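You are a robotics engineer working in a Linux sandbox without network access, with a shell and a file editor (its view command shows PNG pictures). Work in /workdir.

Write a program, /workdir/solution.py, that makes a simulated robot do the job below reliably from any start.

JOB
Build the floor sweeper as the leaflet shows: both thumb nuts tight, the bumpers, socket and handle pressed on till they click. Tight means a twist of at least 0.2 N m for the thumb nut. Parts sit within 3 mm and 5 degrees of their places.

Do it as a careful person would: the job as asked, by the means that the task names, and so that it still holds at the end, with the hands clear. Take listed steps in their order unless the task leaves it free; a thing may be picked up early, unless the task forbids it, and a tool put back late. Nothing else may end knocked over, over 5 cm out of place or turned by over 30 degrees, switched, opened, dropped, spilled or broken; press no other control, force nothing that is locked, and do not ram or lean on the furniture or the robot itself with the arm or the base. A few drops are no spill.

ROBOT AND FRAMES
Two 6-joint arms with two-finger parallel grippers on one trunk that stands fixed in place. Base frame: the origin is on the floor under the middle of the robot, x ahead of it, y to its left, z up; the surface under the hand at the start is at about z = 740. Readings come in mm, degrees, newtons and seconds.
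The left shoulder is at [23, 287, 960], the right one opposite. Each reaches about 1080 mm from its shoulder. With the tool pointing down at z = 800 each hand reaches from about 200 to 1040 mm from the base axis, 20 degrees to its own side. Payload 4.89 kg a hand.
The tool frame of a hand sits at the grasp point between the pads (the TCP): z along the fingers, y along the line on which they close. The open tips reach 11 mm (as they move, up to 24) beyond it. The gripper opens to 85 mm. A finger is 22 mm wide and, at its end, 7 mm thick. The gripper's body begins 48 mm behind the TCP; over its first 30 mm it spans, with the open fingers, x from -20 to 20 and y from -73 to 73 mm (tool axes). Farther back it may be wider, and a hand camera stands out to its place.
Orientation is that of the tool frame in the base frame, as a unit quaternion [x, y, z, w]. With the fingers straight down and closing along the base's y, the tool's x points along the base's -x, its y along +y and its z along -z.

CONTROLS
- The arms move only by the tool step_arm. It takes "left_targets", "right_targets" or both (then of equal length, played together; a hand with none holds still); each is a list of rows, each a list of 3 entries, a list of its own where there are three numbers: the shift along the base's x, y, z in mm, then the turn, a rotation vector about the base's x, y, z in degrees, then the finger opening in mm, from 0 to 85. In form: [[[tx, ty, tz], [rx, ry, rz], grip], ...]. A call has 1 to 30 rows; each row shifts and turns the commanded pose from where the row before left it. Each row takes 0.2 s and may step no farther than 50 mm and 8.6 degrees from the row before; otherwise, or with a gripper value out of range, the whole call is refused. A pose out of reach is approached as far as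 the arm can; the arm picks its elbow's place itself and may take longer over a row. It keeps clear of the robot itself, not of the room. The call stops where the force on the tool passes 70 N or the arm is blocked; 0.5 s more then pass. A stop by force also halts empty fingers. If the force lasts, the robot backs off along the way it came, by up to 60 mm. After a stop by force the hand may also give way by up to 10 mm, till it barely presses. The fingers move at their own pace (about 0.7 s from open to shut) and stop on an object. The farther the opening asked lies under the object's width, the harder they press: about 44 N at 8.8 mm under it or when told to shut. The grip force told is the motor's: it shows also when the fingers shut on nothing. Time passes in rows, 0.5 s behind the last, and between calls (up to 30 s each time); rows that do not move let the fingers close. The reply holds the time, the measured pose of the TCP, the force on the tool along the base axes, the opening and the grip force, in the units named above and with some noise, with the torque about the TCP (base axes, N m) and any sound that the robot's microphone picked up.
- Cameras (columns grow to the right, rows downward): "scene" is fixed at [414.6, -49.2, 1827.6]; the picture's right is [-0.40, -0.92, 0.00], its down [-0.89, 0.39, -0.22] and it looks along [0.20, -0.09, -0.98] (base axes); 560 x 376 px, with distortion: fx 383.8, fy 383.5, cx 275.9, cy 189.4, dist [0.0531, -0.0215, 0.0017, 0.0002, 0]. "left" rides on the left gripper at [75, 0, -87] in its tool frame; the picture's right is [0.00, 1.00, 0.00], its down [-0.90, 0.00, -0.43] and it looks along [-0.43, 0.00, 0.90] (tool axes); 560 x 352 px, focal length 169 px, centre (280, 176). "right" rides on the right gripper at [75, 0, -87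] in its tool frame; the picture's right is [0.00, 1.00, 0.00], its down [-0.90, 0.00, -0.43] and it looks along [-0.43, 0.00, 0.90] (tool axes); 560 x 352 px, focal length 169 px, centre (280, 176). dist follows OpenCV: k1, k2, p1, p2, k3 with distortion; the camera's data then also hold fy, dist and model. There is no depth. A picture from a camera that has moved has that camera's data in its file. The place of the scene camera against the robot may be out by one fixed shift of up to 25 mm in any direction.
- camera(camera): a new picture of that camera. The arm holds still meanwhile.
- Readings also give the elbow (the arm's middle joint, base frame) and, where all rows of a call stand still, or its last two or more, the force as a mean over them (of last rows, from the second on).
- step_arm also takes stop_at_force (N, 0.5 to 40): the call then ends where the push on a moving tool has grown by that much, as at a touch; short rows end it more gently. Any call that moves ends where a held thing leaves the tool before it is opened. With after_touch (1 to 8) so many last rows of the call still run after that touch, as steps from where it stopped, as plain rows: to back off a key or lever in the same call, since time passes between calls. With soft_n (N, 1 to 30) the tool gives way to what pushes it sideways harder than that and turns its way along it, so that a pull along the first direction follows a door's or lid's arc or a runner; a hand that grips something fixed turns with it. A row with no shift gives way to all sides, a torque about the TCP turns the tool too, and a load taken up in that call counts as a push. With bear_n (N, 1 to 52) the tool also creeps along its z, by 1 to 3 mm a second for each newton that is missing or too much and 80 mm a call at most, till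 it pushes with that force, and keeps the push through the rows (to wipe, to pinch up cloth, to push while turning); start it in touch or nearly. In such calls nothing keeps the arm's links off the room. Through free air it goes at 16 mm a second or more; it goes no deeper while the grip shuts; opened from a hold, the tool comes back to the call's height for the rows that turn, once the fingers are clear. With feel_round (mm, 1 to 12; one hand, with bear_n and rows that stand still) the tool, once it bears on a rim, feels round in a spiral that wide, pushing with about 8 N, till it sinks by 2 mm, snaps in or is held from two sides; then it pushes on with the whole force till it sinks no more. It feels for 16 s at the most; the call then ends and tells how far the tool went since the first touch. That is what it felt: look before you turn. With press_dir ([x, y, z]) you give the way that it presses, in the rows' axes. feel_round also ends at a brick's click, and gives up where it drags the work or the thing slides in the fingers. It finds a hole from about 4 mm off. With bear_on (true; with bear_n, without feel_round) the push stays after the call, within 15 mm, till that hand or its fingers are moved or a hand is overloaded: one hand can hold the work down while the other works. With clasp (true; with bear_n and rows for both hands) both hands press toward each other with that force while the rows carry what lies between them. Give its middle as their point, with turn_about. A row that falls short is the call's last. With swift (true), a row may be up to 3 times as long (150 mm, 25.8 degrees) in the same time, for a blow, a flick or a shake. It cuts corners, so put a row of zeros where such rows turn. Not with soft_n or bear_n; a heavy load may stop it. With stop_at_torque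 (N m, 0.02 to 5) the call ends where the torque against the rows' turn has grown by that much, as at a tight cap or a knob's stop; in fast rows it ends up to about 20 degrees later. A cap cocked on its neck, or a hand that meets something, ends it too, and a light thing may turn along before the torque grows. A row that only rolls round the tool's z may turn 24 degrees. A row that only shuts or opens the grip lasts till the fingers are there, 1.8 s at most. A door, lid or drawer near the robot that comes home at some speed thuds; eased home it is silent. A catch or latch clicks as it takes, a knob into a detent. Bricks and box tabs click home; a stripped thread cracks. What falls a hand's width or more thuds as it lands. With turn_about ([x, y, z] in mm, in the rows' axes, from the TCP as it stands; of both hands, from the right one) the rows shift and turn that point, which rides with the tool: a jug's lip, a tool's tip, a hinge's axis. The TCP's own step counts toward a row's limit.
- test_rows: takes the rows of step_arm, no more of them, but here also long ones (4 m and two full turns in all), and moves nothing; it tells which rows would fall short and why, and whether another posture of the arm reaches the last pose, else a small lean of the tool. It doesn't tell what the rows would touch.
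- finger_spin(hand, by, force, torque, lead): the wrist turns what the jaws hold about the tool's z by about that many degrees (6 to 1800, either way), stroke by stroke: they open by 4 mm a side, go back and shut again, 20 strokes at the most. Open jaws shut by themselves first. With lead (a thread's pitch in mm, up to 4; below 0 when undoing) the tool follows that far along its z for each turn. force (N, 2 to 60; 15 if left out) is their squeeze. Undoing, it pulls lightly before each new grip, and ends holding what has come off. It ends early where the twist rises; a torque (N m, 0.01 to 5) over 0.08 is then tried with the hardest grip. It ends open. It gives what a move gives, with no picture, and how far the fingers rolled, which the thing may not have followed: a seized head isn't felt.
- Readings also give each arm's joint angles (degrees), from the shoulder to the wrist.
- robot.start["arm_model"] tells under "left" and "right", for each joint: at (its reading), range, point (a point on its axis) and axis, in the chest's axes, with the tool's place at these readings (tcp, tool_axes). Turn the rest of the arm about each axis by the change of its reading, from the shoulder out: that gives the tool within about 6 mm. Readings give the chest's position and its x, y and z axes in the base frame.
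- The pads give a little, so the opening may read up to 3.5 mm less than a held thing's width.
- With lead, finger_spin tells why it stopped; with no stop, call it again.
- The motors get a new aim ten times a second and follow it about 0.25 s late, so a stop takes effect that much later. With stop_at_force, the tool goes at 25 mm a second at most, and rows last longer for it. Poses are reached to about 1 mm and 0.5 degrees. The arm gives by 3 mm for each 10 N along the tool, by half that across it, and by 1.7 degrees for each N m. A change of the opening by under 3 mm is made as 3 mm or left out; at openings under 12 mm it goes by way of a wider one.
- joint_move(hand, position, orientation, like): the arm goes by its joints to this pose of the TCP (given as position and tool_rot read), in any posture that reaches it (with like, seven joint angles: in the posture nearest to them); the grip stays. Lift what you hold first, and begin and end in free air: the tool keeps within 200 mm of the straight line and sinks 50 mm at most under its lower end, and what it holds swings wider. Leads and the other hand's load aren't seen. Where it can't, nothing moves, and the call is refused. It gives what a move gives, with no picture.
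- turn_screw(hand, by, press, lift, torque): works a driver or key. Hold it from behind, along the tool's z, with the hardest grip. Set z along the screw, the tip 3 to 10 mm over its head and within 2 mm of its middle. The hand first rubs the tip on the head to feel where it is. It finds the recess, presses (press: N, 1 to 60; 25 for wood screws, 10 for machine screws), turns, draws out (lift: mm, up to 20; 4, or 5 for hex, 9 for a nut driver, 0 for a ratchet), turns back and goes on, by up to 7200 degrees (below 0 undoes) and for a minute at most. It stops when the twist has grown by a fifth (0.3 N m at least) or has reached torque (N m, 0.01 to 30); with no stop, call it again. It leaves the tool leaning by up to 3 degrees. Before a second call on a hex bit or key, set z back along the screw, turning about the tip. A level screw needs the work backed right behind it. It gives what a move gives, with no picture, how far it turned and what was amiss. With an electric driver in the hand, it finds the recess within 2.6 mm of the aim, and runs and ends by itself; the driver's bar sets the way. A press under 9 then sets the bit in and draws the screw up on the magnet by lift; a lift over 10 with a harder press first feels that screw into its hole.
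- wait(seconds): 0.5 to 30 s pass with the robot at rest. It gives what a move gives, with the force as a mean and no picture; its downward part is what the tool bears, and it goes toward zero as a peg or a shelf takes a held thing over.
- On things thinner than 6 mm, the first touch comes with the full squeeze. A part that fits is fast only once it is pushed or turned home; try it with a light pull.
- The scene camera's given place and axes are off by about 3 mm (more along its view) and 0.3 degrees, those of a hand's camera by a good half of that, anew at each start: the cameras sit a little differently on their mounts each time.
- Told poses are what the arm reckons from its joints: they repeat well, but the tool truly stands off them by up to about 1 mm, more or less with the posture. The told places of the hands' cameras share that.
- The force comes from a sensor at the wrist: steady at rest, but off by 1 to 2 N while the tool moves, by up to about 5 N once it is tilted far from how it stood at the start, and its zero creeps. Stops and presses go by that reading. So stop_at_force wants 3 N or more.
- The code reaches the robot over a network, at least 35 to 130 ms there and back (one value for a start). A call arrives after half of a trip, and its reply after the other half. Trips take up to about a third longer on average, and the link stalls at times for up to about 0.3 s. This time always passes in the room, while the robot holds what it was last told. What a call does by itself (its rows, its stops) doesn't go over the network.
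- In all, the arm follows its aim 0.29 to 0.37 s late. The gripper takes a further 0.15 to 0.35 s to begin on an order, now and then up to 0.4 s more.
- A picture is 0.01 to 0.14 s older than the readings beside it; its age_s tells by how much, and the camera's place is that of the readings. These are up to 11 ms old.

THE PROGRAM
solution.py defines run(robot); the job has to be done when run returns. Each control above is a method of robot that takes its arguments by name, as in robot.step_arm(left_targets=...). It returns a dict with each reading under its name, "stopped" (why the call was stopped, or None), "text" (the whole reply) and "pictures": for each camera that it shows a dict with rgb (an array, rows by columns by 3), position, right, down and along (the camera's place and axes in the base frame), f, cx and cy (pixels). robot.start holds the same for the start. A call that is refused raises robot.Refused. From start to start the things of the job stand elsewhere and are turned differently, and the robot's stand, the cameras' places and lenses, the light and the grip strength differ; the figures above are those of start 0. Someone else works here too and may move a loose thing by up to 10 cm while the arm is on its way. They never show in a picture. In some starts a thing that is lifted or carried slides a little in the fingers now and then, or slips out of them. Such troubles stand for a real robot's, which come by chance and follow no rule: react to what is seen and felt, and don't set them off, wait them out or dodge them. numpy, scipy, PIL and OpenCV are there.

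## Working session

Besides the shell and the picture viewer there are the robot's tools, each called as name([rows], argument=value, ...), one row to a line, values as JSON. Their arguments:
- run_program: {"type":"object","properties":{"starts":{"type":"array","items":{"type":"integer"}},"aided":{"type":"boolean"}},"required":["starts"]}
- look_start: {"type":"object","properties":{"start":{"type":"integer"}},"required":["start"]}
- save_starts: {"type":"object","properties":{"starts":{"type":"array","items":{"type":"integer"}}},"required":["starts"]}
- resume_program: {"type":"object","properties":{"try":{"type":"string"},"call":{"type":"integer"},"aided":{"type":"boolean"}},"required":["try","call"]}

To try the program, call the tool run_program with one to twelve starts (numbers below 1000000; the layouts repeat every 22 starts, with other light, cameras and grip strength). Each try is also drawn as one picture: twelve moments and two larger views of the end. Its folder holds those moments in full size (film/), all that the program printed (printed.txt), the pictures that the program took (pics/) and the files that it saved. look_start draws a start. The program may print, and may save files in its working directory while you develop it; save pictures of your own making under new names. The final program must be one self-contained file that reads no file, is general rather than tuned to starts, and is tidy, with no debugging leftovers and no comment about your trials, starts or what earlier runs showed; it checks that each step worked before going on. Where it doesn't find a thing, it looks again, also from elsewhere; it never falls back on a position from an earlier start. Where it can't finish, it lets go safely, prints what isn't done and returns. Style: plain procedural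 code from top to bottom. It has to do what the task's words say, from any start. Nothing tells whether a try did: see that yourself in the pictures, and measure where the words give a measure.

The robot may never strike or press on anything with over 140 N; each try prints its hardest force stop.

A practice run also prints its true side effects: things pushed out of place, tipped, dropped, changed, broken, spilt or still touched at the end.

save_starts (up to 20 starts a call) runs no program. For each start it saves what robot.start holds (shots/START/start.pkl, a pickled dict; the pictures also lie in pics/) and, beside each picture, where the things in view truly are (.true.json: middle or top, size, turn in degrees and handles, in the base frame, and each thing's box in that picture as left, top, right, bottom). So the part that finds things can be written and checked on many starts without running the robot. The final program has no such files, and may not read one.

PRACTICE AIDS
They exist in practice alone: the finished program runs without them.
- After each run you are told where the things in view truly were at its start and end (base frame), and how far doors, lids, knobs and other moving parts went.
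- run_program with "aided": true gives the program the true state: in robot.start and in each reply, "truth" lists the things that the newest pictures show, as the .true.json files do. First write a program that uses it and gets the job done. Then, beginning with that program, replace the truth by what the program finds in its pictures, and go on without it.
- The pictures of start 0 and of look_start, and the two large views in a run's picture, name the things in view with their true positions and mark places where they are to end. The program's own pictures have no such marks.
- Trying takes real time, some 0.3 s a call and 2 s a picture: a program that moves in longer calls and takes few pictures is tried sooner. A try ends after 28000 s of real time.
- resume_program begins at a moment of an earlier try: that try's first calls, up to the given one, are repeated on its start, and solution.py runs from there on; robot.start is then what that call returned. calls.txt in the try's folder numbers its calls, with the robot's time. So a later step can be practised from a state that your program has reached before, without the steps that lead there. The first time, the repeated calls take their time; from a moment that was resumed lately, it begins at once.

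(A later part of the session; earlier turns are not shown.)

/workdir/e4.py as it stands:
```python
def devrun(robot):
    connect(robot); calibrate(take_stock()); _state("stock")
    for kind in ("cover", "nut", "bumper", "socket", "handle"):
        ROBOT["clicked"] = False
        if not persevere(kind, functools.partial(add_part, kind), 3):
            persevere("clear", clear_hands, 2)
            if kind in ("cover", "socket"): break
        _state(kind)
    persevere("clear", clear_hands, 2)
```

```bash
cd /workdir && cat src/50_looking.py src/60_planning.py src/70_handling.py; cat devhook.py
```

```text
# ---------------------------------------------------------------- looking

SURVEY = ((560, 420, 0), (560, 100, 0), (760, 120, 70), (800, 330, 100), (800, 480, 100))
ROUND_PINCH = np.array([0.8, 0.3, 0.8, 1.2, 3, 1.2])
FLAT_PINCH = np.array([0.8, 0.25, 0.8, 0.02, 1.5, 0.1])


def survey_views(scatter=0):
    """Pictures of the whole bench, from above everything that stands on it."""
    views, height = [], ROOM["bench"] + 360
    for hand, arm in ARMS.items():
        travel(hand, pose([*arm["tool"][:2, 3], height], arm["tool"][:3, :3]))
    for hand, arm in ARMS.items():
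        park(other(hand))
        for x, y, yaw in SURVEY + RANDOM.uniform(-scatter, 0, (len(SURVEY), 3)):
            if travel(hand, pose([x, arm["side"] * y, height], turn(Z * arm["side"] * yaw) @ DOWN), 85):
                views.append(snap(hand))
    return views


def take_stock():
    """Maps the bench and finds the parts on it; gives the views."""
    THINGS.clear()
    ROOM["clutter"] = None
    views = survey_views()
    map_bench(views)
    find_parts(views, ["chassis"], ROOM["station"])
    for chassis in things("chassis"):
        chassis["pose"] = fit_mounts(views, chassis["shape"], chassis["pose"], FLAT, bodies(chassis), (3, 2, 1.5))
    find_all_parts(views, ROOM["station"], GROUPS[:5])
    map_clutter(views)
    find_boards(views)
    find_racked_parts(views)
    find_all_parts(views, ROOM["station"])
    spread_clutter()
    return views


def nearest_hand(point):
    return "left" if point[1] > 0 else "right"


def look_at(hand, points, taken=(), but=(), roll=None):
    """A close picture of some points from another side than the views taken, in a list that may be empty."""
    middle, count, now = points.mean(axis=0), 500, ARMS[hand]["tool"]
    tools = np.tile(np.eye(4), (count, 1, 1))
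    turns = np.column_stack([RANDOM.uniform(0, 360, count), RANDOM.normal(size=(count, 2)) * 14])
    tools[:, :3, :3] = Rotation.from_euler("zxy", turns, degrees=True).as_matrix() @ DOWN
    sights = np.einsum("nij,nj->ni", tools[:, :3, :3], unit(RANDOM.uniform((-0.5, -0.4, 1), (0, 0.4, 1), (count, 3))))
    far = RANDOM.uniform(135, 260, count) + np.ptp(points[:, 2]) / 3
    tools[:, :3, 3] = middle - far[:, None] * sights - tools[:, :3, :3] @ CAMERA
    x, y, z = np.moveaxis(carried(np.linalg.inv(tools), points) - CAMERA, 2, 0)
    cost = far / 50 + 3 * np.mean((x > 0.33 * z) | (x < -0.7 * z) | (np.abs(y) > 1.1 * z), axis=1)
    cost += np.linalg.norm(tools[:, :3, 3] - now[:3, 3], axis=1) / 400 + 4 * (1 + tools[:, 2, 2])
    rolls = roll_of(hand, tools)
    cost += np.abs(rolls - roll_of(hand, now[None])) / 150 if roll is None else np.abs(rolls - roll) / 25
    cost += 10 * np.maximum(0, sights[:, 2] + 0.9)
    for view in taken:
        cost += 25 * np.maximum(0, sights @ unit(middle - eye_of(view)[:3, 3]) - 0.82)
    gap = ARMS[hand]["gap"] if ARMS[hand]["held"] else 85
    free = (k for k in np.argsort(cost) if clearance(hand, tools[k:k + 1], gap, laden=True)[0] > 18
            and room_around(middle - np.arange(40, 130, 10)[:, None] * sights[k], but).min() > 5)
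    for k in itertools.islice(free, 3):
        if travel(hand, tools[k], None if ARMS[hand]["held"] else 85):
            return [snap(hand)]
    return []


def close_views(hand, thing, count):
    park(other(hand))
    views = []
    for _ in range(count):
        views += look_at(hand, apply(thing["pose"], thing["shape"]["skin"][:60]), views, [thing])
    return views


def resting(kind, place):
    """The nearest pose in which a part stands or lies level on the bench or on a board."""
    up = place[:3, 2]
    rotation = turn_onto(up, up * (Z if abs(up[2]) > 0.7 else X + Y)) @ place[:3, :3]
    if kind not in ROUND:
        rotation = turn_onto(rotation[:, 0], rotation[:, 0] * (X + Y)) @ rotation
    place = pose(apply(place, SHAPES[kind]["middle"]) - rotation @ SHAPES[kind]["middle"], rotation)
    under = apply(place, SHAPES[kind]["corners"])[:, 2].min() - ROOM["bench"]
    foot = [[*place[:2, 3], ROOM["bench"] + 4]]
    on_board = any(distance_to(board["shape"], apply(inverse(board["pose"]), foot))[0] < 0
                   for board in things("rack") + things("strip"))
    return shifted(place, Z * (BOARD_TOP * on_board - under))


def refind(thing, views):
    """Fits a part anew at about its place; tells whether it is there."""
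    kind, shape, others = thing["kind"], thing["shape"], bodies(thing)
    tables = [paint_table(view, others) for view in views]
    place, merit = search_pose(views, tables, shape, thing["pose"][None], leeway_of(kind), others)
    found = [(place, merit * stands_out(views, tables, shape, place))]
    marked = apply(thing["pose"], shape["skin"][shape["skin_paint"] != STEEL]).mean(axis=0)
    found += [search_spot(views, tables, kind, marked, leans, others, 3) for leans in SIGNS[kind][2].values()]
    free, tried = max(found, key=lambda entry: entry[1])[0], []
    for guess, leeway, favour in ((free, leeway_of(kind), 1), (resting(kind, free), RESTING, 1.12)):
        for slide in range(-8, 9, 2) if kind in ("roller", "comb") else [0]:
            slid = shifted(guess, slide * guess[:3, np.argmax(shape["half"])])
            place, merit = fit_and_rate(views, tables, shape, slid, leeway, others)
            tried.append((place, favour * merit * stands_out(views, tables, shape, place)))
    place, merit = max(found + tried, key=lambda entry: entry[1])
    log("refind", kind, place[:3, 3], place[:3, 2], [max(entry[1] for entry in part) for part in (found, tried[:len(tried) // 2], tried[len(tried) // 2:])], "moved", apart(place, thing["pose"])[0])
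    mark("refind", views, kind, place)
    if merit < GOOD_FIT or clashes(kind, place, thing):
        return False
    thing["pose"] = place
    return True


def search_bench(kind, thorough):
    """Looks for a missing part all over the bench, from above or from close by."""
    views = survey_views(60)
    if thorough:
        views, spots = [], map_points(80)[50::90, 45::90][ROOM["station"][50::90, 45::90]]
        for spot in sorted(spots, key=lambda spot: spot[1]):
            park(other(nearest_hand(spot)))
            views += look_at(nearest_hand(spot), spot[None])
    group = next(group for group in GROUPS if kind in group)
    for thing in [thing for name in group for thing in things(name, "loose")]:
        forget(thing)
    find_all_parts(views, ROOM["station"])
    spread_clutter()


def locate(kind):
    """A loose part of a kind, just seen from close by."""
    searches = 0
    for _ in range(8):
        if not things(kind, "loose") or (len(things(kind)) < COUNTS[kind] and not searches):
            require(searches < 2, f"no {kind} was found")
            search_bench(kind, searches > 0)
            searches += 1
            continue
        thing = min(things(kind, "loose"), key=lambda thing: (thing["tries"], middle_of(thing)[0]))
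        spot = middle_of(thing)
        views = close_views(nearest_hand(spot), thing, 2)
        if views and refind(thing, views):
            if np.linalg.norm(middle_of(thing) - spot) < 25:
                return thing
        else:
            forget(thing)
            near = np.linalg.norm(map_points(0)[..., :2] - spot[:2], axis=2) < 150
            if views:
                find_parts(views, [kind], ROOM["station"] & near)
    raise RuntimeError(f"no {kind} was found")


def calibrate(survey):
    """Measures the chassis from close by, and with it how the hand cameras sit; corrects the map by that."""
    chassis, views = locate("chassis"), []
    for hand in HANDS:
        park(other(hand))
        for roll in (-135, -45, 45, 135):
            views += look_at(hand, apply(chassis["pose"], chassis["shape"]["skin"][:60]), views[-1:], [chassis], roll)
    for view in views:
        place, share = fit_edges([view], chassis["shape"], chassis["pose"], LONG, bodies(chassis), (7, 5, 3, 2))
        require(share > GOOD_FIT and apart(place, chassis["pose"])[0] < 10, "the chassis is not where it was")
    chassis["pose"] = fit_mounts(views, chassis["shape"], levelled(chassis["pose"], ROOM["bench"]), FLAT, bodies(chassis))
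    log("mounts", [offset_of(MOUNT[hand], np.eye(4)) for hand in HANDS], chassis["pose"][:3, 3])
    mark("calibrate", views, "chassis", chassis["pose"])
    for thing in THINGS:
        if thing is not chassis:
            seen = [survey[k] for k in best_views(survey, middle_of(thing), 4)]
            leeway = (1, 1, 0.02, 0.005, 0.005, 0.3) if thing["state"] == "fixed" else (1, 1, 1, 1, 1, 1)
            thing["pose"] = fit_edges(seen, thing["shape"], thing["pose"], leeway, bodies(thing), (2, 1.5))[0]
    chassis["state"] = "built"


def sweeper():
    """The part by which the sweeper is best seen."""
    return (things("cover", "built") or things("chassis"))[0]


def move_sweeper(place):
    move = levelled(place, sweeper()["pose"][2, 3]) @ inverse(sweeper()["pose"])
    for thing in THINGS:
        if thing["state"] == "built":
            thing["pose"] = move @ thing["pose"]


def follow_sweeper(views):
    """Corrects the place of the sweeper, which stands loose; tells whether it showed about where it was."""
    lead, chassis = sweeper(), things("chassis")[0]
    place, share = fit_edges(views, lead["shape"], lead["pose"], (4, 4, 0.3, 0.005, 0.005, 2), bodies(lead),
                             (4, 2.5, 1.5, 1.5))
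    log("follow", lead["kind"], offset_of(place, lead["pose"]), share)
    mark("follow", views, lead["kind"], place)
    if share < 0.45:
        return False
    move_sweeper(place)
    if lead is not chassis:
        place, share = fit_edges(views, chassis["shape"], chassis["pose"], (0.5, 0.5, 0.2, 0.005, 0.005, 0.3),
                                 bodies(chassis), (2.5, 1.5))
        log("  under", offset_of(place, chassis["pose"]), share)
        mark("under", views, "chassis", place)
        if share > 0.45:
            chassis["pose"] = levelled(place, ROOM["bench"])
    return True


def refind_sweeper(hand):
    """Looks for the sweeper round the place where it stood."""
    lead, views = sweeper(), []
    for _ in range(3):
        views += look_at(hand, apply(lead["pose"], lead["shape"]["skin"][:60] * [1.6, 2, 0] + Z * 60), views)
    others = bodies(*(thing for thing in THINGS if thing["state"] == "built"))
    tables = [paint_table(view, others) for view in views]
    guesses = jostled(np.tile(lead["pose"], (20000, 1, 1)), lead["pose"], (50, 50, 0, 0, 0, 20))
    guesses[0] = lead["pose"]
    place, merit = search_pose(views, tables, lead["shape"], guesses, FLAT, others, tries=8)
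    log("refind sweeper", offset_of(place, lead["pose"]), merit)
    require(merit > FAR_FIT, "the sweeper was not found")
    move_sweeper(place)
    require(follow_sweeper(views), "the sweeper was not found")


def check_hold(hand, view, thorough=True):
    """Measures how a part sits in the fingers; keeps the old measure unless this one is clearer or it has slid."""
    arm = ARMS[hand]
    thing, pads = arm["held"], backed(arm["tool"], 6 - tip_of(arm["gap"]))
    shape, was, others, tables = thing["shape"], thing["pose"], bodies(thing), [paint_table(view, [])]
    leeway = FLAT_PINCH if arm["width"] < 15 else ROUND_PINCH
    unmoved = fit_and_rate([view], tables, shape, was, leeway / 10, others, (1.5,), pads)[1]
    found = [fit_and_rate([view], tables, shape, was, leeway, others, pivot=pads)]
    for sag in (2, 3.5, 5, 6.5, 8, 10):
        place, merit = fit_and_rate([view], tables, shape, shifted(was, -Z * sag), leeway / 5, others, (1.5,), pads)
        found.append((place, merit + (0.05 if merit > unmoved + 0.2 else -0.1)))
    if thorough and max(entry[1] for entry in found) < 0.65 * max(arm["merit"], 0.7):
        for spread in (3, 7):
            guesses = jostled(np.tile(was, (800, 1, 1)), pads, spread * leeway)
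            place, merit = search_pose([view], tables, shape, guesses, 1.5 * leeway, others, pads, 3)
            found.append((place, merit - 0.1))
    rated = []
    for place, merit in found:
        if thing["kind"] in ROUND:
            place = pose(place[:3, 3], turn_onto(was[:3, 2], place[:3, 2]) @ was[:3, :3])
        slip = offset_of(place @ inverse(was) @ pads, pads) / [10, 10, 25, 40, 40, 40]
        rated.append((place, merit / (1 + slip @ slip)))
    place, merit = max(rated, key=lambda entry: entry[1])
    log("hold", thing["kind"], offset_of(inverse(arm["tool"]) @ place, arm["hold"]), unmoved, merit, int(np.argmax([e[1] for e in rated])), merit > max(GOOD_FIT, min(arm["merit"], unmoved + 0.15)))
    mark("hold", [view], thing["kind"], place)
    if merit > max(GOOD_FIT, min(arm["merit"], unmoved + 0.15)):
        arm["hold"], arm["merit"], thing["pose"] = inverse(arm["tool"]) @ place, merit, place


# ---------------------------------------------------------------- choosing grasps

# A pinch: a point of the part, the line on which the fingers close, the way they point, how far that may
# swing about the line, the width between the pads, and how far the tips may reach past the point.
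ALL_ROUND = range(0, 181, 15)
PINCHES = {
    "roller": [((0, 0, 0), Y, X, (0, -20, 20, -40, 40), 36.4, (8, 5))],
    "wheel": [((13, 0, 0), Z, -X, (0,), 12.6, (5,)), ((0, 0, 0), Y, Z, ALL_ROUND, 38, (7, 4))],
    "comb": [((0, 0, 8), Y, -Z, (0, -15, 15), 3.1, (4, 0.5))]
            + [((x, 0, 0), Z, Y, (0, 180), 26, (0.7,)) for x in (-42, 42)],
    "pan": [((0, 0, 27), Y, -Z, (0, -15, 15, -30, 30), 6, (8, 4))]
           + [((x, y, 10), Z, -Y * np.sign(y), (0,), 20, (6,)) for x in (-42, 42) for y in (-13, 13)]
           + [((0, 0, 8), Y, Z, (0,), 34.4, (5,))],
    "cover": [((0, 0, 27), turn(Z * yaw) @ X, -Z, (0,), 31.4, (8,)) for yaw in range(0, 180, 30)],
    "nut": [((0, 0, 2), Y, -Z, ALL_ROUND, 26.8, (5, 2.5))],
    "bumper": [((0, 0, 0), Y, Z, ALL_ROUND, 27.2, (3.5, 1))],
    "socket": [((0, 0, 12), Y, -Z, ALL_ROUND, 24.2, (7, 4))],
    "handle": [((0, 0, 190), Y, -Z, (0, 20, 40, 60), 21.6, (14,))],
}
# A fit: how far above its seat a part first meets anything, from what height it may fall home,
# and how far the tool may lean.
FITS = {"roller": (10, 5, 45), "wheel": (14, 3, 40), "comb": (15, 10, 30), "pan": (20, 8, 40), "cover": (31, 2, 30),
        "nut": (14.5, 0, 9), "bumper": (11, 4, 35), "socket": (18, 8, 62), "handle": (24, 0, 65)}
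REVERSIBLE = ("roller", "wheel", "bumper")
FASTENED = ("nut", "bumper", "socket", "handle")
STAND_OFF = 45.0


@functools.cache
def grasps_of(kind):
    """All the ways to hold a part: a cost, a width, and tool poses in its frame that are alike by its roundness."""
    spins = np.array([pose(rotation=turn(Z * spin)) for spin in (range(0, 360, 10) if kind in ROUND else [0])])
    grasps = []
    for point, closing, pointing, swings, width, depths in PINCHES[kind]:
        for swing, depth, side in itertools.product(swings, depths, (1, -1)):
            along = turn(closing * swing) @ pointing
            axes = np.column_stack([np.cross(side * closing, along), side * closing, along])
            tool = pose(point + along * (depth - tip_of(width)), axes)
            grasps.append(((depths[0] - depth) / 4 + abs(swing) / 10 * (kind not in ROUND), width, spins @ tool))
    return grasps


def pose_cost(hand, tools):
    """How awkward tool poses are; infinite out of reach."""
    spare = posture(hand, tools)[0]
    cost = 3 * (1 + tools[:, 2, 2]) + 0.5 * (roll_of(hand, tools) / ROLL_LIMIT) ** 4 + 5 / np.maximum(spare, 1)
    return np.where(spare > 0, cost, np.inf)


def room_cost(room):
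    return np.where(room > 0.4, np.maximum(0, 2 / (np.abs(room) + 0.5) - 0.2), np.inf)


def plan_placing(hand, thing, hold, width, seat):
    """The best way to put a part on its seat: a cost, the part's pose there, and the height for letting go."""
    kind = thing["kind"]
    entry, fall, lean = FITS[kind]
    turns = itertools.product((0, 180) if kind in REVERSIBLE else [0], range(0, 360, 10 if kind in ROUND else 180))
    places = np.array([seat @ pose(rotation=turn(X * flip) @ turn(Z * spin)) for flip, spin in turns])
    tools = places @ inverse(hold)
    costs = np.where(-tools[:, 2, 2] > np.cos(np.radians(lean)), pose_cost(hand, tools), np.inf)
    best, rises = (np.inf, None, None), np.arange(fall + 1.0)
    for k in np.argsort(costs):
        if costs[k] + 0.05 >= best[0]:
            break
        way = np.array([shifted(tools[k], Z * rise) for rise in (*rises, entry + 40)])
        room = clearance(hand, way, width + 5, [thing], fine=True, alone=True)
        total = costs[k] + rises / 5 + room_cost(np.minimum(room[:-1], room[-1]))
        if total.min() < best[0]:
            best = (total.min(), places[k], rises[total.argmin()])
    return best


def meeting_pose(giver, taker_tool, spot):
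    """A pose of the giving hand in which both tools slope down alike; the taker's tool is given in its frame."""
    across = unit(Z - taker_tool[:3, 2])
    down = unit(Z + taker_tool[:3, 2] - 0.01 * (X - across * across[0]))
    side = -ARMS[giver]["side"] * Y
    return pose(spot, np.column_stack([side, -Z, np.cross(Z, side)]) @ np.array([across, down, np.cross(across, down)]))


def plan_handover(kind, hold, width, onward_costs):
    """The best grasp with which the other hand can take a part over: a cost, a width and a pose in the part's frame."""
    best = (np.inf, None, None)
    for (cost, span, grasps), onward in sorted(zip(grasps_of(kind), onward_costs), key=lambda pair: pair[0][0] + pair[1]):
        if cost + onward + 0.5 < best[0]:
            tools = hold @ grasps
            costs = cost + onward + np.abs(tools[:, 2, 2] + 0.6)
            costs += room_cost(room_between_hands(tools, span + 4, width + 4) - 1)
            if costs.min() < best[0]:
                best = (costs.min(), span, grasps[costs.argmin()])
    return best


def placing_costs(hand, thing, seat):
    return [plan_placing(hand, thing, inverse(grasps[0]), width, seat)[0] for _, width, grasps in grasps_of(thing["kind"])]


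def plan_pick(thing, seat):
    """The best hand, grasp, width and opening for a part, counting what it takes to get it to its seat."""
    kind, ways, best = thing["kind"], [], (np.inf, None)
    direct = {hand: placing_costs(hand, thing, seat) for hand in HANDS}
    for hand in HANDS:
        for (cost, width, grasps), onward in zip(grasps_of(kind), direct[hand]):
            grasps = grasps[(thing["pose"] @ grasps)[:, 2, 2] < -0.3]
            if len(grasps):
                if onward == np.inf:
                    onward = min(10, 2.5 + plan_handover(kind, inverse(grasps[0]), width, direct[other(hand)])[0])
                ways.append((cost + onward + 0.3 * (hand != nearest_hand(middle_of(thing))), hand, grasps, width))
    for skew, slack in ((0, 0), (1, 0), (1.5, 0), (2, 0), (1.5, 2)):
        options = []
        for cost, hand, grasps, width in ways:
            spread = skew * 2.5 * (FLAT_PINCH if width < 15 else ROUND_PINCH) * [1, 0, 0.3, 1, 0.4, 1]
            grasps = jostled(grasps, grasps @ pose(Z * (tip_of(width) - 5)), spread)
            costs = cost + skew + 5 * slack + pose_cost(hand, thing["pose"] @ grasps)
            costs += RANDOM.uniform(0, thing["tries"], len(grasps))
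            options += [(total, hand, grasp, width) for total, grasp in zip(costs, grasps)]
        for cost, hand, grasp, width in sorted(options, key=lambda option: option[0]):
            if cost + 0.05 >= best[0]:
                break
            tool = thing["pose"] @ grasp
            lift = np.array([tool, shifted(tool, Z * 25)])
            shut = slack + clearance(hand, lift, width, [thing], fine=True, alone=True).min()
            way = np.array([backed(tool, back) for back in (0, 10, 25, STAND_OFF)])
            for play, extra in ((14, 0), (7, 0.6)):
                if cost + extra + room_cost(shut) < best[0]:
                    room = min(shut, slack + clearance(hand, way, width + play, [thing], fine=True, alone=True).min())
                    if cost + extra + room_cost(room) < best[0]:
                        best = (cost + extra + room_cost(room), (hand, grasp, width, width + play))
                        log("   pick option", hand, cost, best[0], skew, width, play, room, tool[:3, 2])
    require(best[1], f"the fingers can't get at the {kind}")
    return best[1]


# ---------------------------------------------------------------- handling

def take(hand, thing, grasp, width):
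    """From the stand-off: looks once more, moves in and shuts the fingers on a part."""
    arm, view = ARMS[hand], snap(hand)
    twin = ARMS[other(hand)]
    others = bodies(thing) + [(fingers_model(round(twin["gap"])), twin["tool"])]
    place, merit = fit_and_rate([view], [paint_table(view, others[-1:])], thing["shape"], thing["pose"],
                                (0.7, 0.7, 0.4, 0.6, 0.6, 0.6), others, (3, 2, 1.5))
    log("take", thing["kind"], offset_of(place, thing["pose"]), merit)
    mark("take", [view], thing["kind"], place)
    if merit < FAR_FIT:
        require(twin["held"], f"the {thing['kind']} is not where it was")
        place = thing["pose"]
    goal = place @ grasp
    glide(hand, [backed(goal, 32)])
    if feel(hand, goal, 6):
        settle(hand, goal)
    require(apart(arm["tool"], goal)[0] < 2.5, f"the fingers met something on the way to the {thing['kind']}")
    set_fingers(hand, 0)
    if abs(arm["gap"] - width + 1) > 4:
        set_fingers(hand, width + 14)
        raise RuntimeError(f"the fingers did not shut on the {thing['kind']} as planned")
    arm.update(held=thing, hold=inverse(grasp), width=width, merit=0.0)


def let_go(hand, play=5):
    arm = ARMS[hand]
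    arm["held"] = None
    set_fingers(hand, arm["width"] + play)


def pick_up(thing, seat):
    """Lifts a part off the bench; gives the hand that holds it."""
    try:
        hand, grasp, width, opening = plan_pick(thing, seat)
    finally:
        thing["tries"] += 1
    park(other(hand))
    require(travel(hand, backed(thing["pose"] @ grasp, STAND_OFF), opening), f"no way leads to the {thing['kind']}")
    take(hand, thing, grasp, width)
    lift(hand, 30)
    check_hold(hand, snap(hand))
    return hand


def free_spots(margin):
    """Points of the bench in reach of both hands, those with much room round them first."""
    points = map_points(0)
    taken = footprints(bodies(*(arm["held"] for arm in ARMS.values())), 0) | (ROOM["height"] > 0)
    room = ndimage.distance_transform_edt(ROOM["station"] & ROOM["top"] & ~taken) * CELL
    merit = np.minimum(room, margin) - np.linalg.norm(points[..., :2] - [560, 0], axis=2) / 8
    return points[::10, ::10].reshape(-1, 3)[np.argsort(-merit[::10, ::10], axis=None)]


def over_bare_bench(hand):
    """Carries a part to a little above a free spot, the tool leaning as it does."""
    arm = ARMS[hand]
    lowest = apply(arm["held"]["pose"], arm["held"]["shape"]["corners"])[:, 2].min()
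    foot = inverse(pose([*middle_of(arm["held"])[:2], lowest - 35])) @ arm["tool"]
    goals = (pose(spot, turn(Z * yaw)) @ foot for spot in free_spots(arm["held"]["shape"]["radius"] + 50)[:40]
             for yaw in (0, 45, -45, 90, -90, 180))
    roomy = (goal for goal in goals if clearance(hand, goal[None], arm["gap"], laden=True)[0] > 20)
    require(any(travel(hand, goal) for goal in itertools.islice(roomy, 3)), "no way leads to a free spot")


def hand_over(giver, seat):
    """Passes a part to the other hand, so that it is held in a way that suits its seat."""
    taker, arm = other(giver), ARMS[giver]
    thing = arm["held"]
    _, width, grasp = plan_handover(thing["kind"], arm["hold"], arm["width"], placing_costs(taker, thing, seat))
    if grasp is None:
        put_down(giver)
        raise RuntimeError(f"the {thing['kind']} has to be taken anew")
    for attempt, spot in enumerate(np.repeat(free_spots(60)[:50], 6, axis=0)):
        tool = meeting_pose(giver, arm["hold"] @ grasp, spot + Z * RANDOM.uniform(70, 90 + 2 * attempt))
        tool = nudged(tool, RANDOM.normal(size=6) * min(attempt, 20))
        way = np.array([backed(tool @ arm["hold"] @ grasp, back) for back in (0, STAND_OFF)])
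        if (clearance(giver, np.array([tool, backed(tool, STAND_OFF)]), arm["width"], laden=True, alone=True).min() > 20
                and clearance(taker, way, width + 14, alone=True).min() > 20
                and room_between(taker, way, width + 4, tool, arm["width"]).min() > 0):
            break
    else:
        raise RuntimeError("the hands have no room to meet")
    log("handover", attempt, tool[:3, 3], tool[:3, 2], way[0][:3, 2])
    require(travel(giver, tool), "no way leads to where the hands meet")
    check_hold(giver, snap(giver))
    require(travel(taker, backed(thing["pose"] @ grasp, STAND_OFF), width + 12), "no way leads to where the hands meet")
    take(taker, thing, grasp, width)
    let_go(giver, 10)
    glide(giver, [backed(arm["aim"], STAND_OFF)])
    check_hold(taker, snap(taker))
    return taker


def put_down(hand):
    """Lays a held part on a free spot of the bench."""
    over_bare_bench(hand)
    feel(hand, shifted(ARMS[hand]["aim"], -Z * 45), 4)
    let_go(hand, 14)
    glide(hand, [backed(ARMS[hand]["aim"], STAND_OFF)])



# ================================================================ DEV
import pickle as _pk, time as _tm, traceback as _tb
np.set_printoptions(precision=2, suppress=True, linewidth=250)
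_D = {"n": 0, "clock": 0, "t0": _tm.time()}
_LOG = open("log.txt", "w")
_TR = open("trace.pkl", "wb")
def _fmt(a):
    if isinstance(a, (float, np.floating)): return "%.2f" % a
    if isinstance(a, (list, tuple)): return "(" + " ".join(map(_fmt, a)) + ")"
    return str(a)
def log(*a):
    _LOG.write("[%d %.0fs] " % (_D["n"], _D["clock"]) + " ".join(map(_fmt, a)) + "\n"); _LOG.flush()
def _world():
    return [{k: v for k, v in t.items() if k not in ("shape", "views")} for t in THINGS]
def _dump(**k):
    _pk.dump(k, _TR); _TR.flush()
def _state(tag):
    _dump(what="state", tag=tag, n=_D["n"], things=_world(), mount=dict(MOUNT), cast=dict(CAST),
          room={k: (np.packbits(v), v.shape) if isinstance(v, np.ndarray) and v.dtype == bool else v for k, v in ROOM.items() if k != "clutter"},
          arms={h: {k: v for k, v in a.items() if k != "held"} for h, a in ARMS.items()})
    log("STATE", tag)
def _restore(st):
    THINGS[:] = [dict(t, shape=SHAPES[t["kind"]]) for t in st["things"]]
    MOUNT.update(st["mount"]); CAST.update(st["cast"])
    for k, v in st["room"].items():
        ROOM[k] = np.unpackbits(v[0])[:v[1][0] * v[1][1]].reshape(v[1]) > 0 if isinstance(v, tuple) else v
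    if "height" in ROOM: spread_clutter()
    for h in HANDS: ARMS[h].update(st["arms"][h])
class _Link:
    def __init__(s, r): s.r = r; s.start = r.start; s.Refused = r.Refused
    def __getattr__(s, name):
        def f(**k):
            _D["n"] += 1
            r = getattr(s.r, name)(**k)
            _D["clock"] = r.get("clock", _D["clock"]); _D["last"] = r
            if r.get("truth"): _D["truth"] = r["truth"]
            if name != "camera":
                h = k.get("hand") or ("left" if "left_targets" in k else "right")
                rows = k.get(h + "_targets", [])
                opt = {a: b for a, b in k.items() if not a.endswith("targets")}
                log("   .", name[:4], h, len(rows), rows[-1][2] if rows else "", opt or "", "p", r.get(h + "_position"), "F", r.get(h + "_force"), "T", r.get(h + "_wrist_torque"),
                    "gap", r.get(h + "_finger_gap"), r.get(h + "_finger_force"),
                    " | ".join(l[:260] for l in r["text"].split("\n") if not l.startswith(("left", "right", "clock", "chest"))).replace("the force on the tool changed by as much as was asked; the commanded pose now lies on the row's line, as far along as", "TOUCH"))
            return r
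        return f
_mv = make_view
def make_view(picture, hand, tool, gap):
    v = _mv(picture, hand, tool, gap); v["n"] = _D["n"]
    _dump(what="view", n=_D["n"], hand=hand, tool=tool, gap=gap, picture={k: x for k, x in picture.items() if k != "rgb"}, things=_world(), mount=dict(MOUNT), cast=dict(CAST), truth=_D.get("truth"))
    log("   . view", hand)
    return v
def mark(tag, views, kind, place):
    _dump(what="fit", tag=tag, n=_D["n"], views=[v["n"] for v in views], kind=kind, place=place, things=_world(), mount=dict(MOUNT))
_run = globals().get("run")
def run(robot):
    try:
        (globals().get("devrun") or _run)(_Link(robot))
    except Exception:
        log(_tb.format_exc()); print(_tb.format_exc()[-700:])
    _state("end")
    print("calls", _D["n"], "clock", _D["clock"], "real", round(_tm.time() - _D["t0"]), "cpu", round(_tm.process_time()))
```

```bash
cd /workdir && python3 build.py dev e4.py
```

```text
2056 lines
```

run_program(starts=[3,6,7,10,11,13], aided=true)

```text
start 3: the program ran to its end; ended at 827 s after 290 calls; force stops 0; side effects: none; picture: runs/013_start3/film.png
truly, at the start (base frame, mm): sweeper chassis middle [646.0, 53.0, 768.0], turned -92.0 degrees; brush roller middle [606.0, -219.0, 766.0], turned 97.0 degrees; drive wheel middle [708.0, -325.0, 754.0], turned -94.0 degrees; drive wheel middle [746.0, -249.0, 766.0], turned 3.0 degrees; drive wheel middle [485.0, -276.0, 754.0], turned -4.0 degrees; drive wheel middle [886.0, -288.0, 754.0], turned 69.0 degrees; brush comb middle [645.0, -195.0, 761.0], turned -90.0 degrees; dust pan middle [754.0, 342.0, 756.0], turned -91.0 degrees; brush comb middle [692.0, -195.0, 761.0], turned -90.0 degrees; dust pan middle [841.0, 309.0, 756.0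], turned -92.0 degrees; sweeper cover middle [596.0, 316.0, 757.0], turned 174.0 degrees; thumb nut middle [521.0, -112.0, 747.0], turned 56.0 degrees; corner bumper middle [764.0, 215.0, 747.0], turned 85.0 degrees; thumb nut middle [846.0, 136.0, 747.0], turned -10.0 degrees; corner bumper middle [677.0, -315.0, 747.0], turned 65.0 degrees; handle socket middle [507.0, 37.0, 752.0], turned 137.0 degrees
truly, at the end (base frame, mm): sweeper chassis middle [645.0, 51.0, 768.0], turned -93.0 degrees; brush roller middle [606.0, -219.0, 766.0], turned 97.0 degrees; drive wheel middle [708.0, -325.0, 754.0], turned -92.0 degrees; drive wheel middle [746.0, -249.0, 766.0], turned 3.0 degrees; drive wheel middle [485.0, -276.0, 754.0], turned -4.0 degrees; drive wheel middle [886.0, -288.0, 754.0], turned 69.0 degrees; brush comb middle [645.0, -195.0, 761.0], turned -90.0 degrees; dust pan middle [754.0, 342.0, 756.0], turned -91.0 degrees; brush comb middle [692.0, -195.0, 761.0], turned -90.0 degrees; dust pan middle [841.0, 309.0, 756.0], turned -92.0 degrees; sweeper cover middle [646.0, 51.0, 783.0], turned 86.0 degrees; thumb nut middle [640.0, -34.0, 790.0], turned 47.0 degrees; corner bumper middle [764.0, 215.0, 747.0], turned 85.0 degrees; thumb nut middle [846.0, 136.0, 747.0], turned -10.0 degrees; corner bumper middle [575.0, -61.0, 757.0], turned 170.0 degrees; handle socket middle [646.0, 51.0, 806.0], turned -33.0 degrees
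socket: the socket does not stand in its seat
calls 290 clock 827.3 real 1322 cpu 132

start 6: the program ran to its end; ended at 872 s after 303 calls; force stops 0; side effects: none; picture: runs/013_start6/film.png
truly, at the start (base frame, mm): sweeper chassis middle [667.0, -77.0, 768.0], turned -92.0 degrees; brush roller middle [507.0, -259.0, 763.0], turned -7.0 degrees; drive wheel middle [617.0, -459.0, 754.0], turned -36.0 degrees; drive wheel middle [858.0, -341.0, 754.0], turned 177.0 degrees; drive wheel middle [805.0, -471.0, 754.0], turned 165.0 degrees; drive wheel middle [766.0, -512.0, 754.0], turned 96.0 degrees; brush comb middle [645.0, -345.0, 761.0], turned -90.0 degrees; dust pan middle [743.0, 171.0, 756.0], turned -94.0 degrees; brush comb middle [692.0, -345.0, 761.0], turned -90.0 degrees; dust pan middle [862.0, 239.0, 756.0], turned 25.0 degrees; sweeper cover middle [568.0, 231.0, 757.0], turned 35.0 degrees; thumb nut middle [549.0, -136.0, 747.0], turned -90.0 degrees; corner bumper middle [818.0, 128.0, 747.0], turned 54.0 degrees; thumb nut middle [462.0, -122.0, 747.0], turned 160.0 degrees; corner bumper middle [970.0, -324.0, 747.0], turned -21.0 degrees; handle socket middle [416.0, -46.0, 752.0], turned -147.0 degrees
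truly, at the end (base frame, mm): sweeper chassis middle [668.0, -78.0, 768.0], turned -93.0 degrees; brush roller middle [507.0, -259.0, 763.0], turned -7.0 degrees; drive wheel middle [617.0, -459.0, 754.0], turned -36.0 degrees; drive wheel middle [858.0, -341.0, 754.0], turned 177.0 degrees; drive wheel middle [805.0, -471.0, 754.0], turned 165.0 degrees; drive wheel middle [766.0, -512.0, 754.0], turned 97.0 degrees; brush comb middle [645.0, -345.0, 761.0], turned -90.0 degrees; dust pan middle [648.0, 188.0, 756.0], turned -99.0 degrees; brush comb middle [692.0, -345.0, 761.0], turned -90.0 degrees; dust pan middle [862.0, 239.0, 756.0], turned 25.0 degrees; sweeper cover middle [669.0, -79.0, 783.0], turned 87.0 degrees; thumb nut middle [549.0, -136.0, 747.0], turned -90.0 degrees; corner bumper middle [609.0, 41.0, 757.0], turned -25.0 degrees; thumb nut middle [664.0, -164.0, 790.0], turned 11.0 degrees; corner bumper middle [970.0, -324.0, 747.0], turned -21.0 degrees; handle socket middle [669.0, -79.0, 806.0], turned 48.0 degrees
socket: the socket does not stand in its seat
calls 303 clock 871.7 real 1318 cpu 133

start 7: the program ran to its end; ended at 756 s after 256 calls; force stops 0; side effects: none; picture: runs/013_start7/film.png
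truly, at the start (base frame, mm): sweeper chassis middle [587.0, -75.0, 768.0], turned -90.0 degrees; brush roller middle [444.0, -247.0, 758.0], turned -67.0 degrees; drive wheel middle [426.0, -64.0, 754.0], turned 19.0 degrees; drive wheel middle [814.0, -358.0, 754.0], turned -180.0 degrees; drive wheel middle [649.0, -455.0, 754.0], turned 2.0 degrees; drive wheel middle [486.0, -366.0, 754.0], turned -116.0 degrees; brush comb middle [595.0, -345.0, 761.0], turned -90.0 degrees; dust pan middle [695.0, 131.0, 756.0], turned 87.0 degrees; brush comb middle [642.0, -345.0, 761.0], turned -90.0 degrees; dust pan middle [702.0, 256.0, 756.0], turned -14.0 degrees; sweeper cover middle [482.0, 195.0, 757.0], turned 87.0 degrees; thumb nut middle [772.0, 89.0, 747.0], turned 28.0 degrees; corner bumper middle [725.0, -137.0, 755.0], turned 11.0 degrees; thumb nut middle [758.0, -30.0, 755.0], turned 3.0 degrees; corner bumper middle [771.0, -474.0, 747.0], turned -112.0 degrees; handle socket middle [791.0, 18.0, 752.0], turned 86.0 degrees
truly, at the end (base frame, mm): sweeper chassis middle [587.0, -77.0, 768.0], turned -91.0 degrees; brush roller middle [444.0, -247.0, 758.0], turned -67.0 degrees; drive wheel middle [426.0, -64.0, 754.0], turned 19.0 degrees; drive wheel middle [814.0, -358.0, 754.0], turned -180.0 degrees; drive wheel middle [649.0, -455.0, 754.0], turned 2.0 degrees; drive wheel middle [486.0, -366.0, 754.0], turned -116.0 degrees; brush comb middle [595.0, -345.0, 761.0], turned -90.0 degrees; dust pan middle [695.0, 131.0, 756.0], turned 87.0 degrees; brush comb middle [642.0, -345.0, 761.0], turned -90.0 degrees; dust pan middle [702.0, 256.0, 756.0], turned -14.0 degrees; sweeper cover middle [588.0, -78.0, 783.0], turned 89.0 degrees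; thumb nut middle [772.0, 89.0, 747.0], turned 28.0 degrees; corner bumper middle [521.0, -192.0, 757.0], turned 93.0 degrees; thumb nut middle [587.0, 8.0, 790.0], turned -2.0 degrees; corner bumper middle [771.0, -474.0, 747.0], turned -112.0 degrees; handle socket middle [588.0, -78.0, 806.0], turned 164.0 degrees
calls 256 clock 755.7 real 1248 cpu 125

start 10: the program ran to its end; ended at 651 s after 223 calls; force stops 0; side effects: none; picture: runs/013_start10/film.png
truly, at the start (base frame, mm): sweeper chassis middle [552.0, 87.0, 768.0], turned -122.0 degrees; brush roller middle [561.0, -144.0, 766.0], turned -51.0 degrees; drive wheel middle [749.0, -76.0, 754.0], turned 119.0 degrees; drive wheel middle [929.0, -216.0, 754.0], turned 159.0 degrees; drive wheel middle [787.0, -183.0, 766.0], turned -121.0 degrees; drive wheel middle [769.0, -317.0, 754.0], turned -125.0 degrees; brush comb middle [643.0, -188.0, 761.0], turned -89.0 degrees; dust pan middle [744.0, 342.0, 756.0], turned -98.0 degrees; brush comb middle [690.0, -187.0, 761.0], turned -89.0 degrees; dust pan middle [836.0, 296.0, 756.0], turned 93.0 degrees; sweeper cover middle [555.0, 408.0, 757.0], turned -144.0 degrees; thumb nut middle [933.0, 318.0, 747.0], turned 16.0 degrees; corner bumper middle [797.0, 136.0, 755.0], turned 11.0 degrees; thumb nut middle [717.0, 43.0, 747.0], turned -136.0 degrees; corner bumper middle [726.0, 95.0, 747.0], turned 161.0 degrees; handle socket middle [838.0, -53.0, 754.0], turned 42.0 degrees
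truly, at the end (base frame, mm): sweeper chassis middle [552.0, 87.0, 768.0], turned -122.0 degrees; brush roller middle [561.0, -144.0, 766.0], turned -51.0 degrees; drive wheel middle [749.0, -76.0, 754.0], turned 119.0 degrees; drive wheel middle [929.0, -216.0, 754.0], turned 159.0 degrees; drive wheel middle [787.0, -183.0, 766.0], turned -121.0 degrees; drive wheel middle [769.0, -317.0, 754.0], turned -125.0 degrees; brush comb middle [643.0, -188.0, 761.0], turned -89.0 degrees; dust pan middle [744.0, 342.0, 756.0], turned -98.0 degrees; brush comb middle [690.0, -187.0, 761.0], turned -89.0 degrees; dust pan middle [836.0, 296.0, 756.0], turned 93.0 degrees; sweeper cover middle [554.0, 87.0, 783.0], turned -122.0 degrees; thumb nut middle [933.0, 318.0, 747.0], turned 16.0 degrees; corner bumper middle [797.0, 136.0, 755.0], turned 11.0 degrees; thumb nut middle [598.0, 160.0, 790.0], turned -130.0 degrees; corner bumper middle [560.0, 220.0, 757.0], turned -125.0 degrees; handle socket middle [554.0, 87.0, 806.0], turned -17.0 degrees
calls 223 clock 651.3 real 1103 cpu 116

start 11: the program ran to its end; ended at 875 s after 327 calls; force stops 0; side effects: none; picture: runs/013_start11/film.png
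truly, at the start (base frame, mm): sweeper chassis middle [579.0, -46.0, 768.0], turned 91.0 degrees; brush roller middle [451.0, -297.0, 762.0], turned -26.0 degrees; drive wheel middle [861.0, -421.0, 754.0], turned 168.0 degrees; drive wheel middle [527.0, -402.0, 754.0], turned 23.0 degrees; drive wheel middle [727.0, -196.0, 754.0], turned -117.0 degrees; drive wheel middle [813.0, -318.0, 754.0], turned 37.0 degrees; brush comb middle [595.0, -295.0, 761.0], turned -90.0 degrees; dust pan middle [744.0, 265.0, 756.0], turned 56.0 degrees; brush comb middle [642.0, -295.0, 761.0], turned -90.0 degrees; dust pan middle [729.0, 140.0, 756.0], turned 3.0 degrees; sweeper cover middle [506.0, 215.0, 757.0], turned -163.0 degrees; thumb nut middle [398.0, -55.0, 747.0], turned 82.0 degrees; corner bumper middle [449.0, 17.0, 747.0], turned 78.0 degrees; thumb nut middle [691.0, -422.0, 747.0], turned 88.0 degrees; corner bumper middle [780.0, 30.0, 747.0], turned 93.0 degrees; handle socket middle [730.0, -88.0, 760.0], turned -168.0 degrees
truly, at the end (base frame, mm): sweeper chassis middle [579.0, -46.0, 768.0], turned 91.0 degrees; brush roller middle [451.0, -297.0, 762.0], turned -26.0 degrees; drive wheel middle [861.0, -421.0, 754.0], turned 168.0 degrees; drive wheel middle [527.0, -402.0, 754.0], turned 23.0 degrees; drive wheel middle [727.0, -196.0, 754.0], turned -117.0 degrees; drive wheel middle [813.0, -318.0, 754.0], turned 37.0 degrees; brush comb middle [595.0, -295.0, 761.0], turned -90.0 degrees; dust pan middle [744.0, 265.0, 756.0], turned 56.0 degrees; brush comb middle [642.0, -295.0, 761.0], turned -90.0 degrees; dust pan middle [729.0, 140.0, 756.0], turned 3.0 degrees; sweeper cover middle [581.0, -46.0, 783.0], turned 91.0 degrees;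 thumb nut middle [422.0, -41.0, 747.0], turned -1.0 degrees; corner bumper middle [641.0, 72.0, 757.0], turned 18.0 degrees; thumb nut middle [691.0, -422.0, 747.0], turned 88.0 degrees; corner bumper middle [780.0, 30.0, 747.0], turned 93.0 degrees; handle socket middle [581.0, -46.0, 806.0], turned -145.0 degrees
nut: the fingers met something on the way to the nut
nut: no way leads to where the hands meet
nut: row 25 steps farther than a row can; nothing moved
bumper: no bumper was found
calls 327 clock 874.8 real 1302 cpu 242

start 13: the program ran to its end; ended at 678 s after 229 calls; force stops 0; side effects: none; picture: runs/013_start13/film.png
truly, at the start (base frame, mm): sweeper chassis middle [552.0, 65.0, 768.0], turned 70.0 degrees; brush roller middle [487.0, -174.0, 764.0], turned 12.0 degrees; drive wheel middle [836.0, -207.0, 754.0], turned 13.0 degrees; drive wheel middle [694.0, -336.0, 754.0], turned 70.0 degrees; drive wheel middle [852.0, -316.0, 754.0], turned 23.0 degrees; drive wheel middle [753.0, -81.0, 754.0], turned -124.0 degrees; brush comb middle [595.0, -195.0, 761.0], turned -90.0 degrees; dust pan middle [694.0, 349.0, 756.0], turned 98.0 degrees; brush comb middle [642.0, -195.0, 761.0], turned -90.0 degrees; dust pan middle [779.0, 328.0, 756.0], turned -97.0 degrees; sweeper cover middle [518.0, 353.0, 757.0], turned -48.0 degrees; thumb nut middle [698.0, 243.0, 747.0], turned 63.0 degrees; corner bumper middle [788.0, 202.0, 747.0], turned 74.0 degrees; thumb nut middle [737.0, 19.0, 755.0], turned -90.0 degrees; corner bumper middle [790.0, -42.0, 747.0], turned 0.0 degrees; handle socket middle [699.0, -70.0, 752.0], turned 179.0 degrees
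truly, at the end (base frame, mm): sweeper chassis middle [554.0, 65.0, 768.0], turned 70.0 degrees; brush roller middle [487.0, -174.0, 764.0], turned 12.0 degrees; drive wheel middle [836.0, -207.0, 754.0], turned 13.0 degrees; drive wheel middle [694.0, -336.0, 754.0], turned 70.0 degrees; drive wheel middle [852.0, -316.0, 754.0], turned 23.0 degrees; drive wheel middle [753.0, -81.0, 754.0], turned -124.0 degrees; brush comb middle [595.0, -195.0, 761.0], turned -90.0 degrees; dust pan middle [694.0, 349.0, 756.0], turned 98.0 degrees; brush comb middle [642.0, -195.0, 761.0], turned -90.0 degrees; dust pan middle [779.0, 328.0, 756.0], turned -97.0 degrees; sweeper cover middle [555.0, 65.0, 783.0], turned -110.0 degrees; thumb nut middle [583.0, 146.0, 790.0], turned 15.0 degrees; corner bumper middle [653.0, 153.0, 757.0], turned 149.0 degrees; thumb nut middle [737.0, 19.0, 755.0], turned -90.0 degrees; corner bumper middle [790.0, -42.0, 747.0], turned 0.0 degrees; handle socket middle [555.0, 65.0, 806.0], turned -120.0 degrees
calls 229 clock 677.5 real 1147 cpu 118
```

```bash
cd /workdir && cat lg; for s in 3 7; do echo == $s; W=230 ./lg 013_start$s | grep -v -E "cand|pick option|route|found|pattern" | awk '/STATE bumper/{p=1} p'; done
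```

```text
#!/bin/bash
# lg run [from] [to] [all]
f=$(ls -d runs/$1 runs/$1* 2>/dev/null| head -1)/log.txt
awk -v a=${2:-0} -v b=${3:-99999} '{n=substr($1,2)+0; if (n>=a && n<=b) print}' $f | ( if [ -n "$4" ]; then grep -v -e ' cand ' -e 'route ' -e 'pick option'; else grep -v -e '    \. ' -e ' cand ' -e '] route ' -e 'pick option' -e '] found'; fi ) | tr -s ' ' | cut -c1-${W:-190}
== 3
[164 555s] STATE bumper
[170 571s] refind socket [506.87 37.66 752.17] [-0.73 0.68 0. ] (0.79 0.78 0.84) moved 0.82
[173 584s] take socket [ 0.45 -0.3 0.35 0.08 0.08 0.11] 0.79
[181 593s] hold socket [-0.03 0.07 -0.04 -0.01 -0.02 -0.02] 0.16 0.17 0 False
[181 593s] placing left 1.66 0.00
[184 603s] hold socket [ 6.62 2.02 2.2 -2.74 21.43 -4.74] 0.32 0.34 7 True
[184 603s] follow cover [-1.59 1.53 0.14 -0. 0. 0.25] 0.87
[184 603s] under [0. 0. 0. 0. 0. 0.] 0.00
[187 607s] hold socket [-0.05 0.01 -0.01 0.06 -0.14 0.07] 0.51 0.50 0 True
[187 607s] follow cover [-0.12 -0.05 0.21 -0. -0. -0.15] 0.98
[187 607s] under [0. 0. 0. 0. 0. 0.] 0.00
[190 611s] lowered socket 0 [-0.18 -0.43 20.08 0.07 -0.01 0.19] 0.00 [-1.4 0.1 2.1]
[191 623s] felt round 5.28
[195 633s] touch socket -6.23 [ 0. 0. -1.]
[195 633s] TROUBLE socket the socket does not stand in its seat
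[200 639s] refind socket [644.58 49.18 776.27] [-0.1 -0.2 0.97] (0.00 0.00 0.00) moved 30.42
[229 706s] refind socket [675.69 107.05 795.71] [ 0.35 0.93 -0.01] (0.73 0.71 0.00) moved 9.28
[232 724s] take socket [-0.52 0.38 -0.02 0. -0.01 0.06] 0.84
[240 734s] hold socket [-0.27 0.16 0.32 -0.17 -0.97 0.3 ] 0.77 0.83 0 True
[240 734s] placing left 1.61 0.00
[243 742s] hold socket [-0.19 0.06 0.18 -0.06 -0.32 0.11] 0.63 0.65 0 False
[243 742s] follow cover [-0.46 0.22 -0.01 0. -0. 0.04] 0.86
[243 742s] under [0. 0. 0. 0. 0. 0.] 0.00
[247 746s] hold socket [-0.37 0.02 -0.18 0. 0.19 -0.01] 0.24 0.31 0 False
[247 746s] follow cover [ 0.52 -0.21 0.16 0. -0. -0.1 ] 0.69
[247 746s] under [ 0.03 -0.14 0. 0. 0. -0.12] 0.35
[251 753s] lowered socket 0 [ 0.01 0.58 0.96 -0.06 0.18 -0.15] 0.00 [ 1. -1.7 4.4]
[255 763s] touch socket 0.57 [ 0. 0. -1.]
[257 766s] pressed socket 28 -0.53 True
[258 767s] STATE socket
[263 780s] refind handle [ 813.87 -259.25 749.24] [-0.01 -0.01 1. ] (0.53 0.51 0.53) moved 3.37
[265 786s] take handle [ 0.21 -0.38 -0. -0.19 -0.2 -0.01] 0.51
[273 795s] hold handle [ 5.73 -1.94 -0.02 0.62 1.69 0. ] 0.50 0.62 0 True
[273 795s] placing right 0.05 0.00
[275 800s] hold handle [-4.18 -0.5 0.19 0.14 -1.35 -0.02] 0.28 0.36 0 False
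[275 800s] follow cover [-1.47 -1.28 0.4 0. -0. 0.03] 0.89
[275 800s] under [ 0.2 -0.13 -0.01 -0. -0. -0.13] 0.84
[278 804s] hold handle [-1.33 0.79 0.21 -0.26 -0.48 0. ] 0.31 0.34 0 False
[278 804s] follow cover [-0.46 -0.04 0.4 0. -0. -0.1 ] 0.93
[278 804s] under [-0.38 -0.09 -0.01 -0. 0. -0.27] 0.90
[282 810s] lowered handle 0 [-0.18 -0.3 3.08 -0.12 -0.09 0.2 ] 0.00 [-0.4 0. 0.6]
[286 817s] touch handle 2.57 [ 0. 0. -1.]
[288 820s] pressed handle 28 1.37 True
[289 822s] STATE handle
[290 827s] STATE end
== 7
[192 627s] STATE bumper
[197 642s] refind socket [790.51 17.92 752.17] [-1. 0.08 0. ] (0.76 0.74 0.80) moved 6.18
[199 652s] take socket [ 0.04 0. -0.01 0.01 -0. -0.04] 0.88
[207 661s] hold socket [-0.35 -0.15 0.35 0.27 -1.39 -0.47] 0.83 0.91 0 True
[207 661s] placing left 1.59 0.00
[210 671s] hold socket [ 0.09 0.09 0.53 -0.1 -1.11 0.14] 0.47 0.53 0 False
[210 671s] follow cover [ 1.08 1.97 -0.17 0. -0. -0.34] 0.82
[210 671s] under [-0.1 -0.03 -0.01 0. -0. -0.06] 0.58
[213 675s] hold socket [ 0.21 0.04 0.69 -0.1 -1.13 0.14] 0.37 0.47 0 False
[213 675s] follow cover [ 0.25 -0.51 -0.14 -0. -0. 0.33] 0.69
[213 675s] under [-0.54 0.02 -0.04 0. -0. -0.05] 0.73
[217 681s] lowered socket 0 [-0.02 -0.71 1.48 -0.44 0.13 0.28] 0.00 [0.1 0.7 0.9]
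[221 691s] touch socket 0.77 [ 0. 0. -1.]
[223 694s] pressed socket 28 -0.63 True
[224 695s] STATE socket
[229 708s] refind handle [ 761.79 -410.71 748.04] [0. 0. 1.] (0.66 0.66 0.71) moved 1.54
[231 715s] take handle [-0.16 -0.22 0.09 -0.22 0.08 0.03] 0.50
[239 724s] hold handle [ 1.54 1.16 -0.38 -0.29 0.53 0. ] 0.42 0.56 0 True
[239 724s] placing right 0.02 0.00
[241 729s] hold handle [-4.32 -0.36 -0.06 0.17 -1.36 0.01] 0.31 0.36 0 False
[241 729s] follow cover [-1.36 -0.53 0.32 -0. -0. 0.15] 0.90
[241 729s] under [-0.39 -0.11 0.01 -0. 0. -0.08] 0.88
[244 733s] hold handle [ 1.78 -0.1 0.23 0.07 0.46 -0. ] 0.16 0.18 0 False
[244 733s] follow cover [ 1.09 -0.49 0.16 0. 0. -0.09] 0.94
[244 733s] under [ 0.05 -0.05 0. -0. -0. 0.02] 0.91
[248 740s] lowered handle 0 [ 0.31 1.23 2.12 0.28 -0.08 0.06] 0.00 [-0.9 1.9 0.9]
[252 746s] touch handle 2.37 [ 0. 0. -1.]
[254 750s] pressed handle 28 0.97 True
[255 751s] STATE handle
[256 756s] STATE end
```

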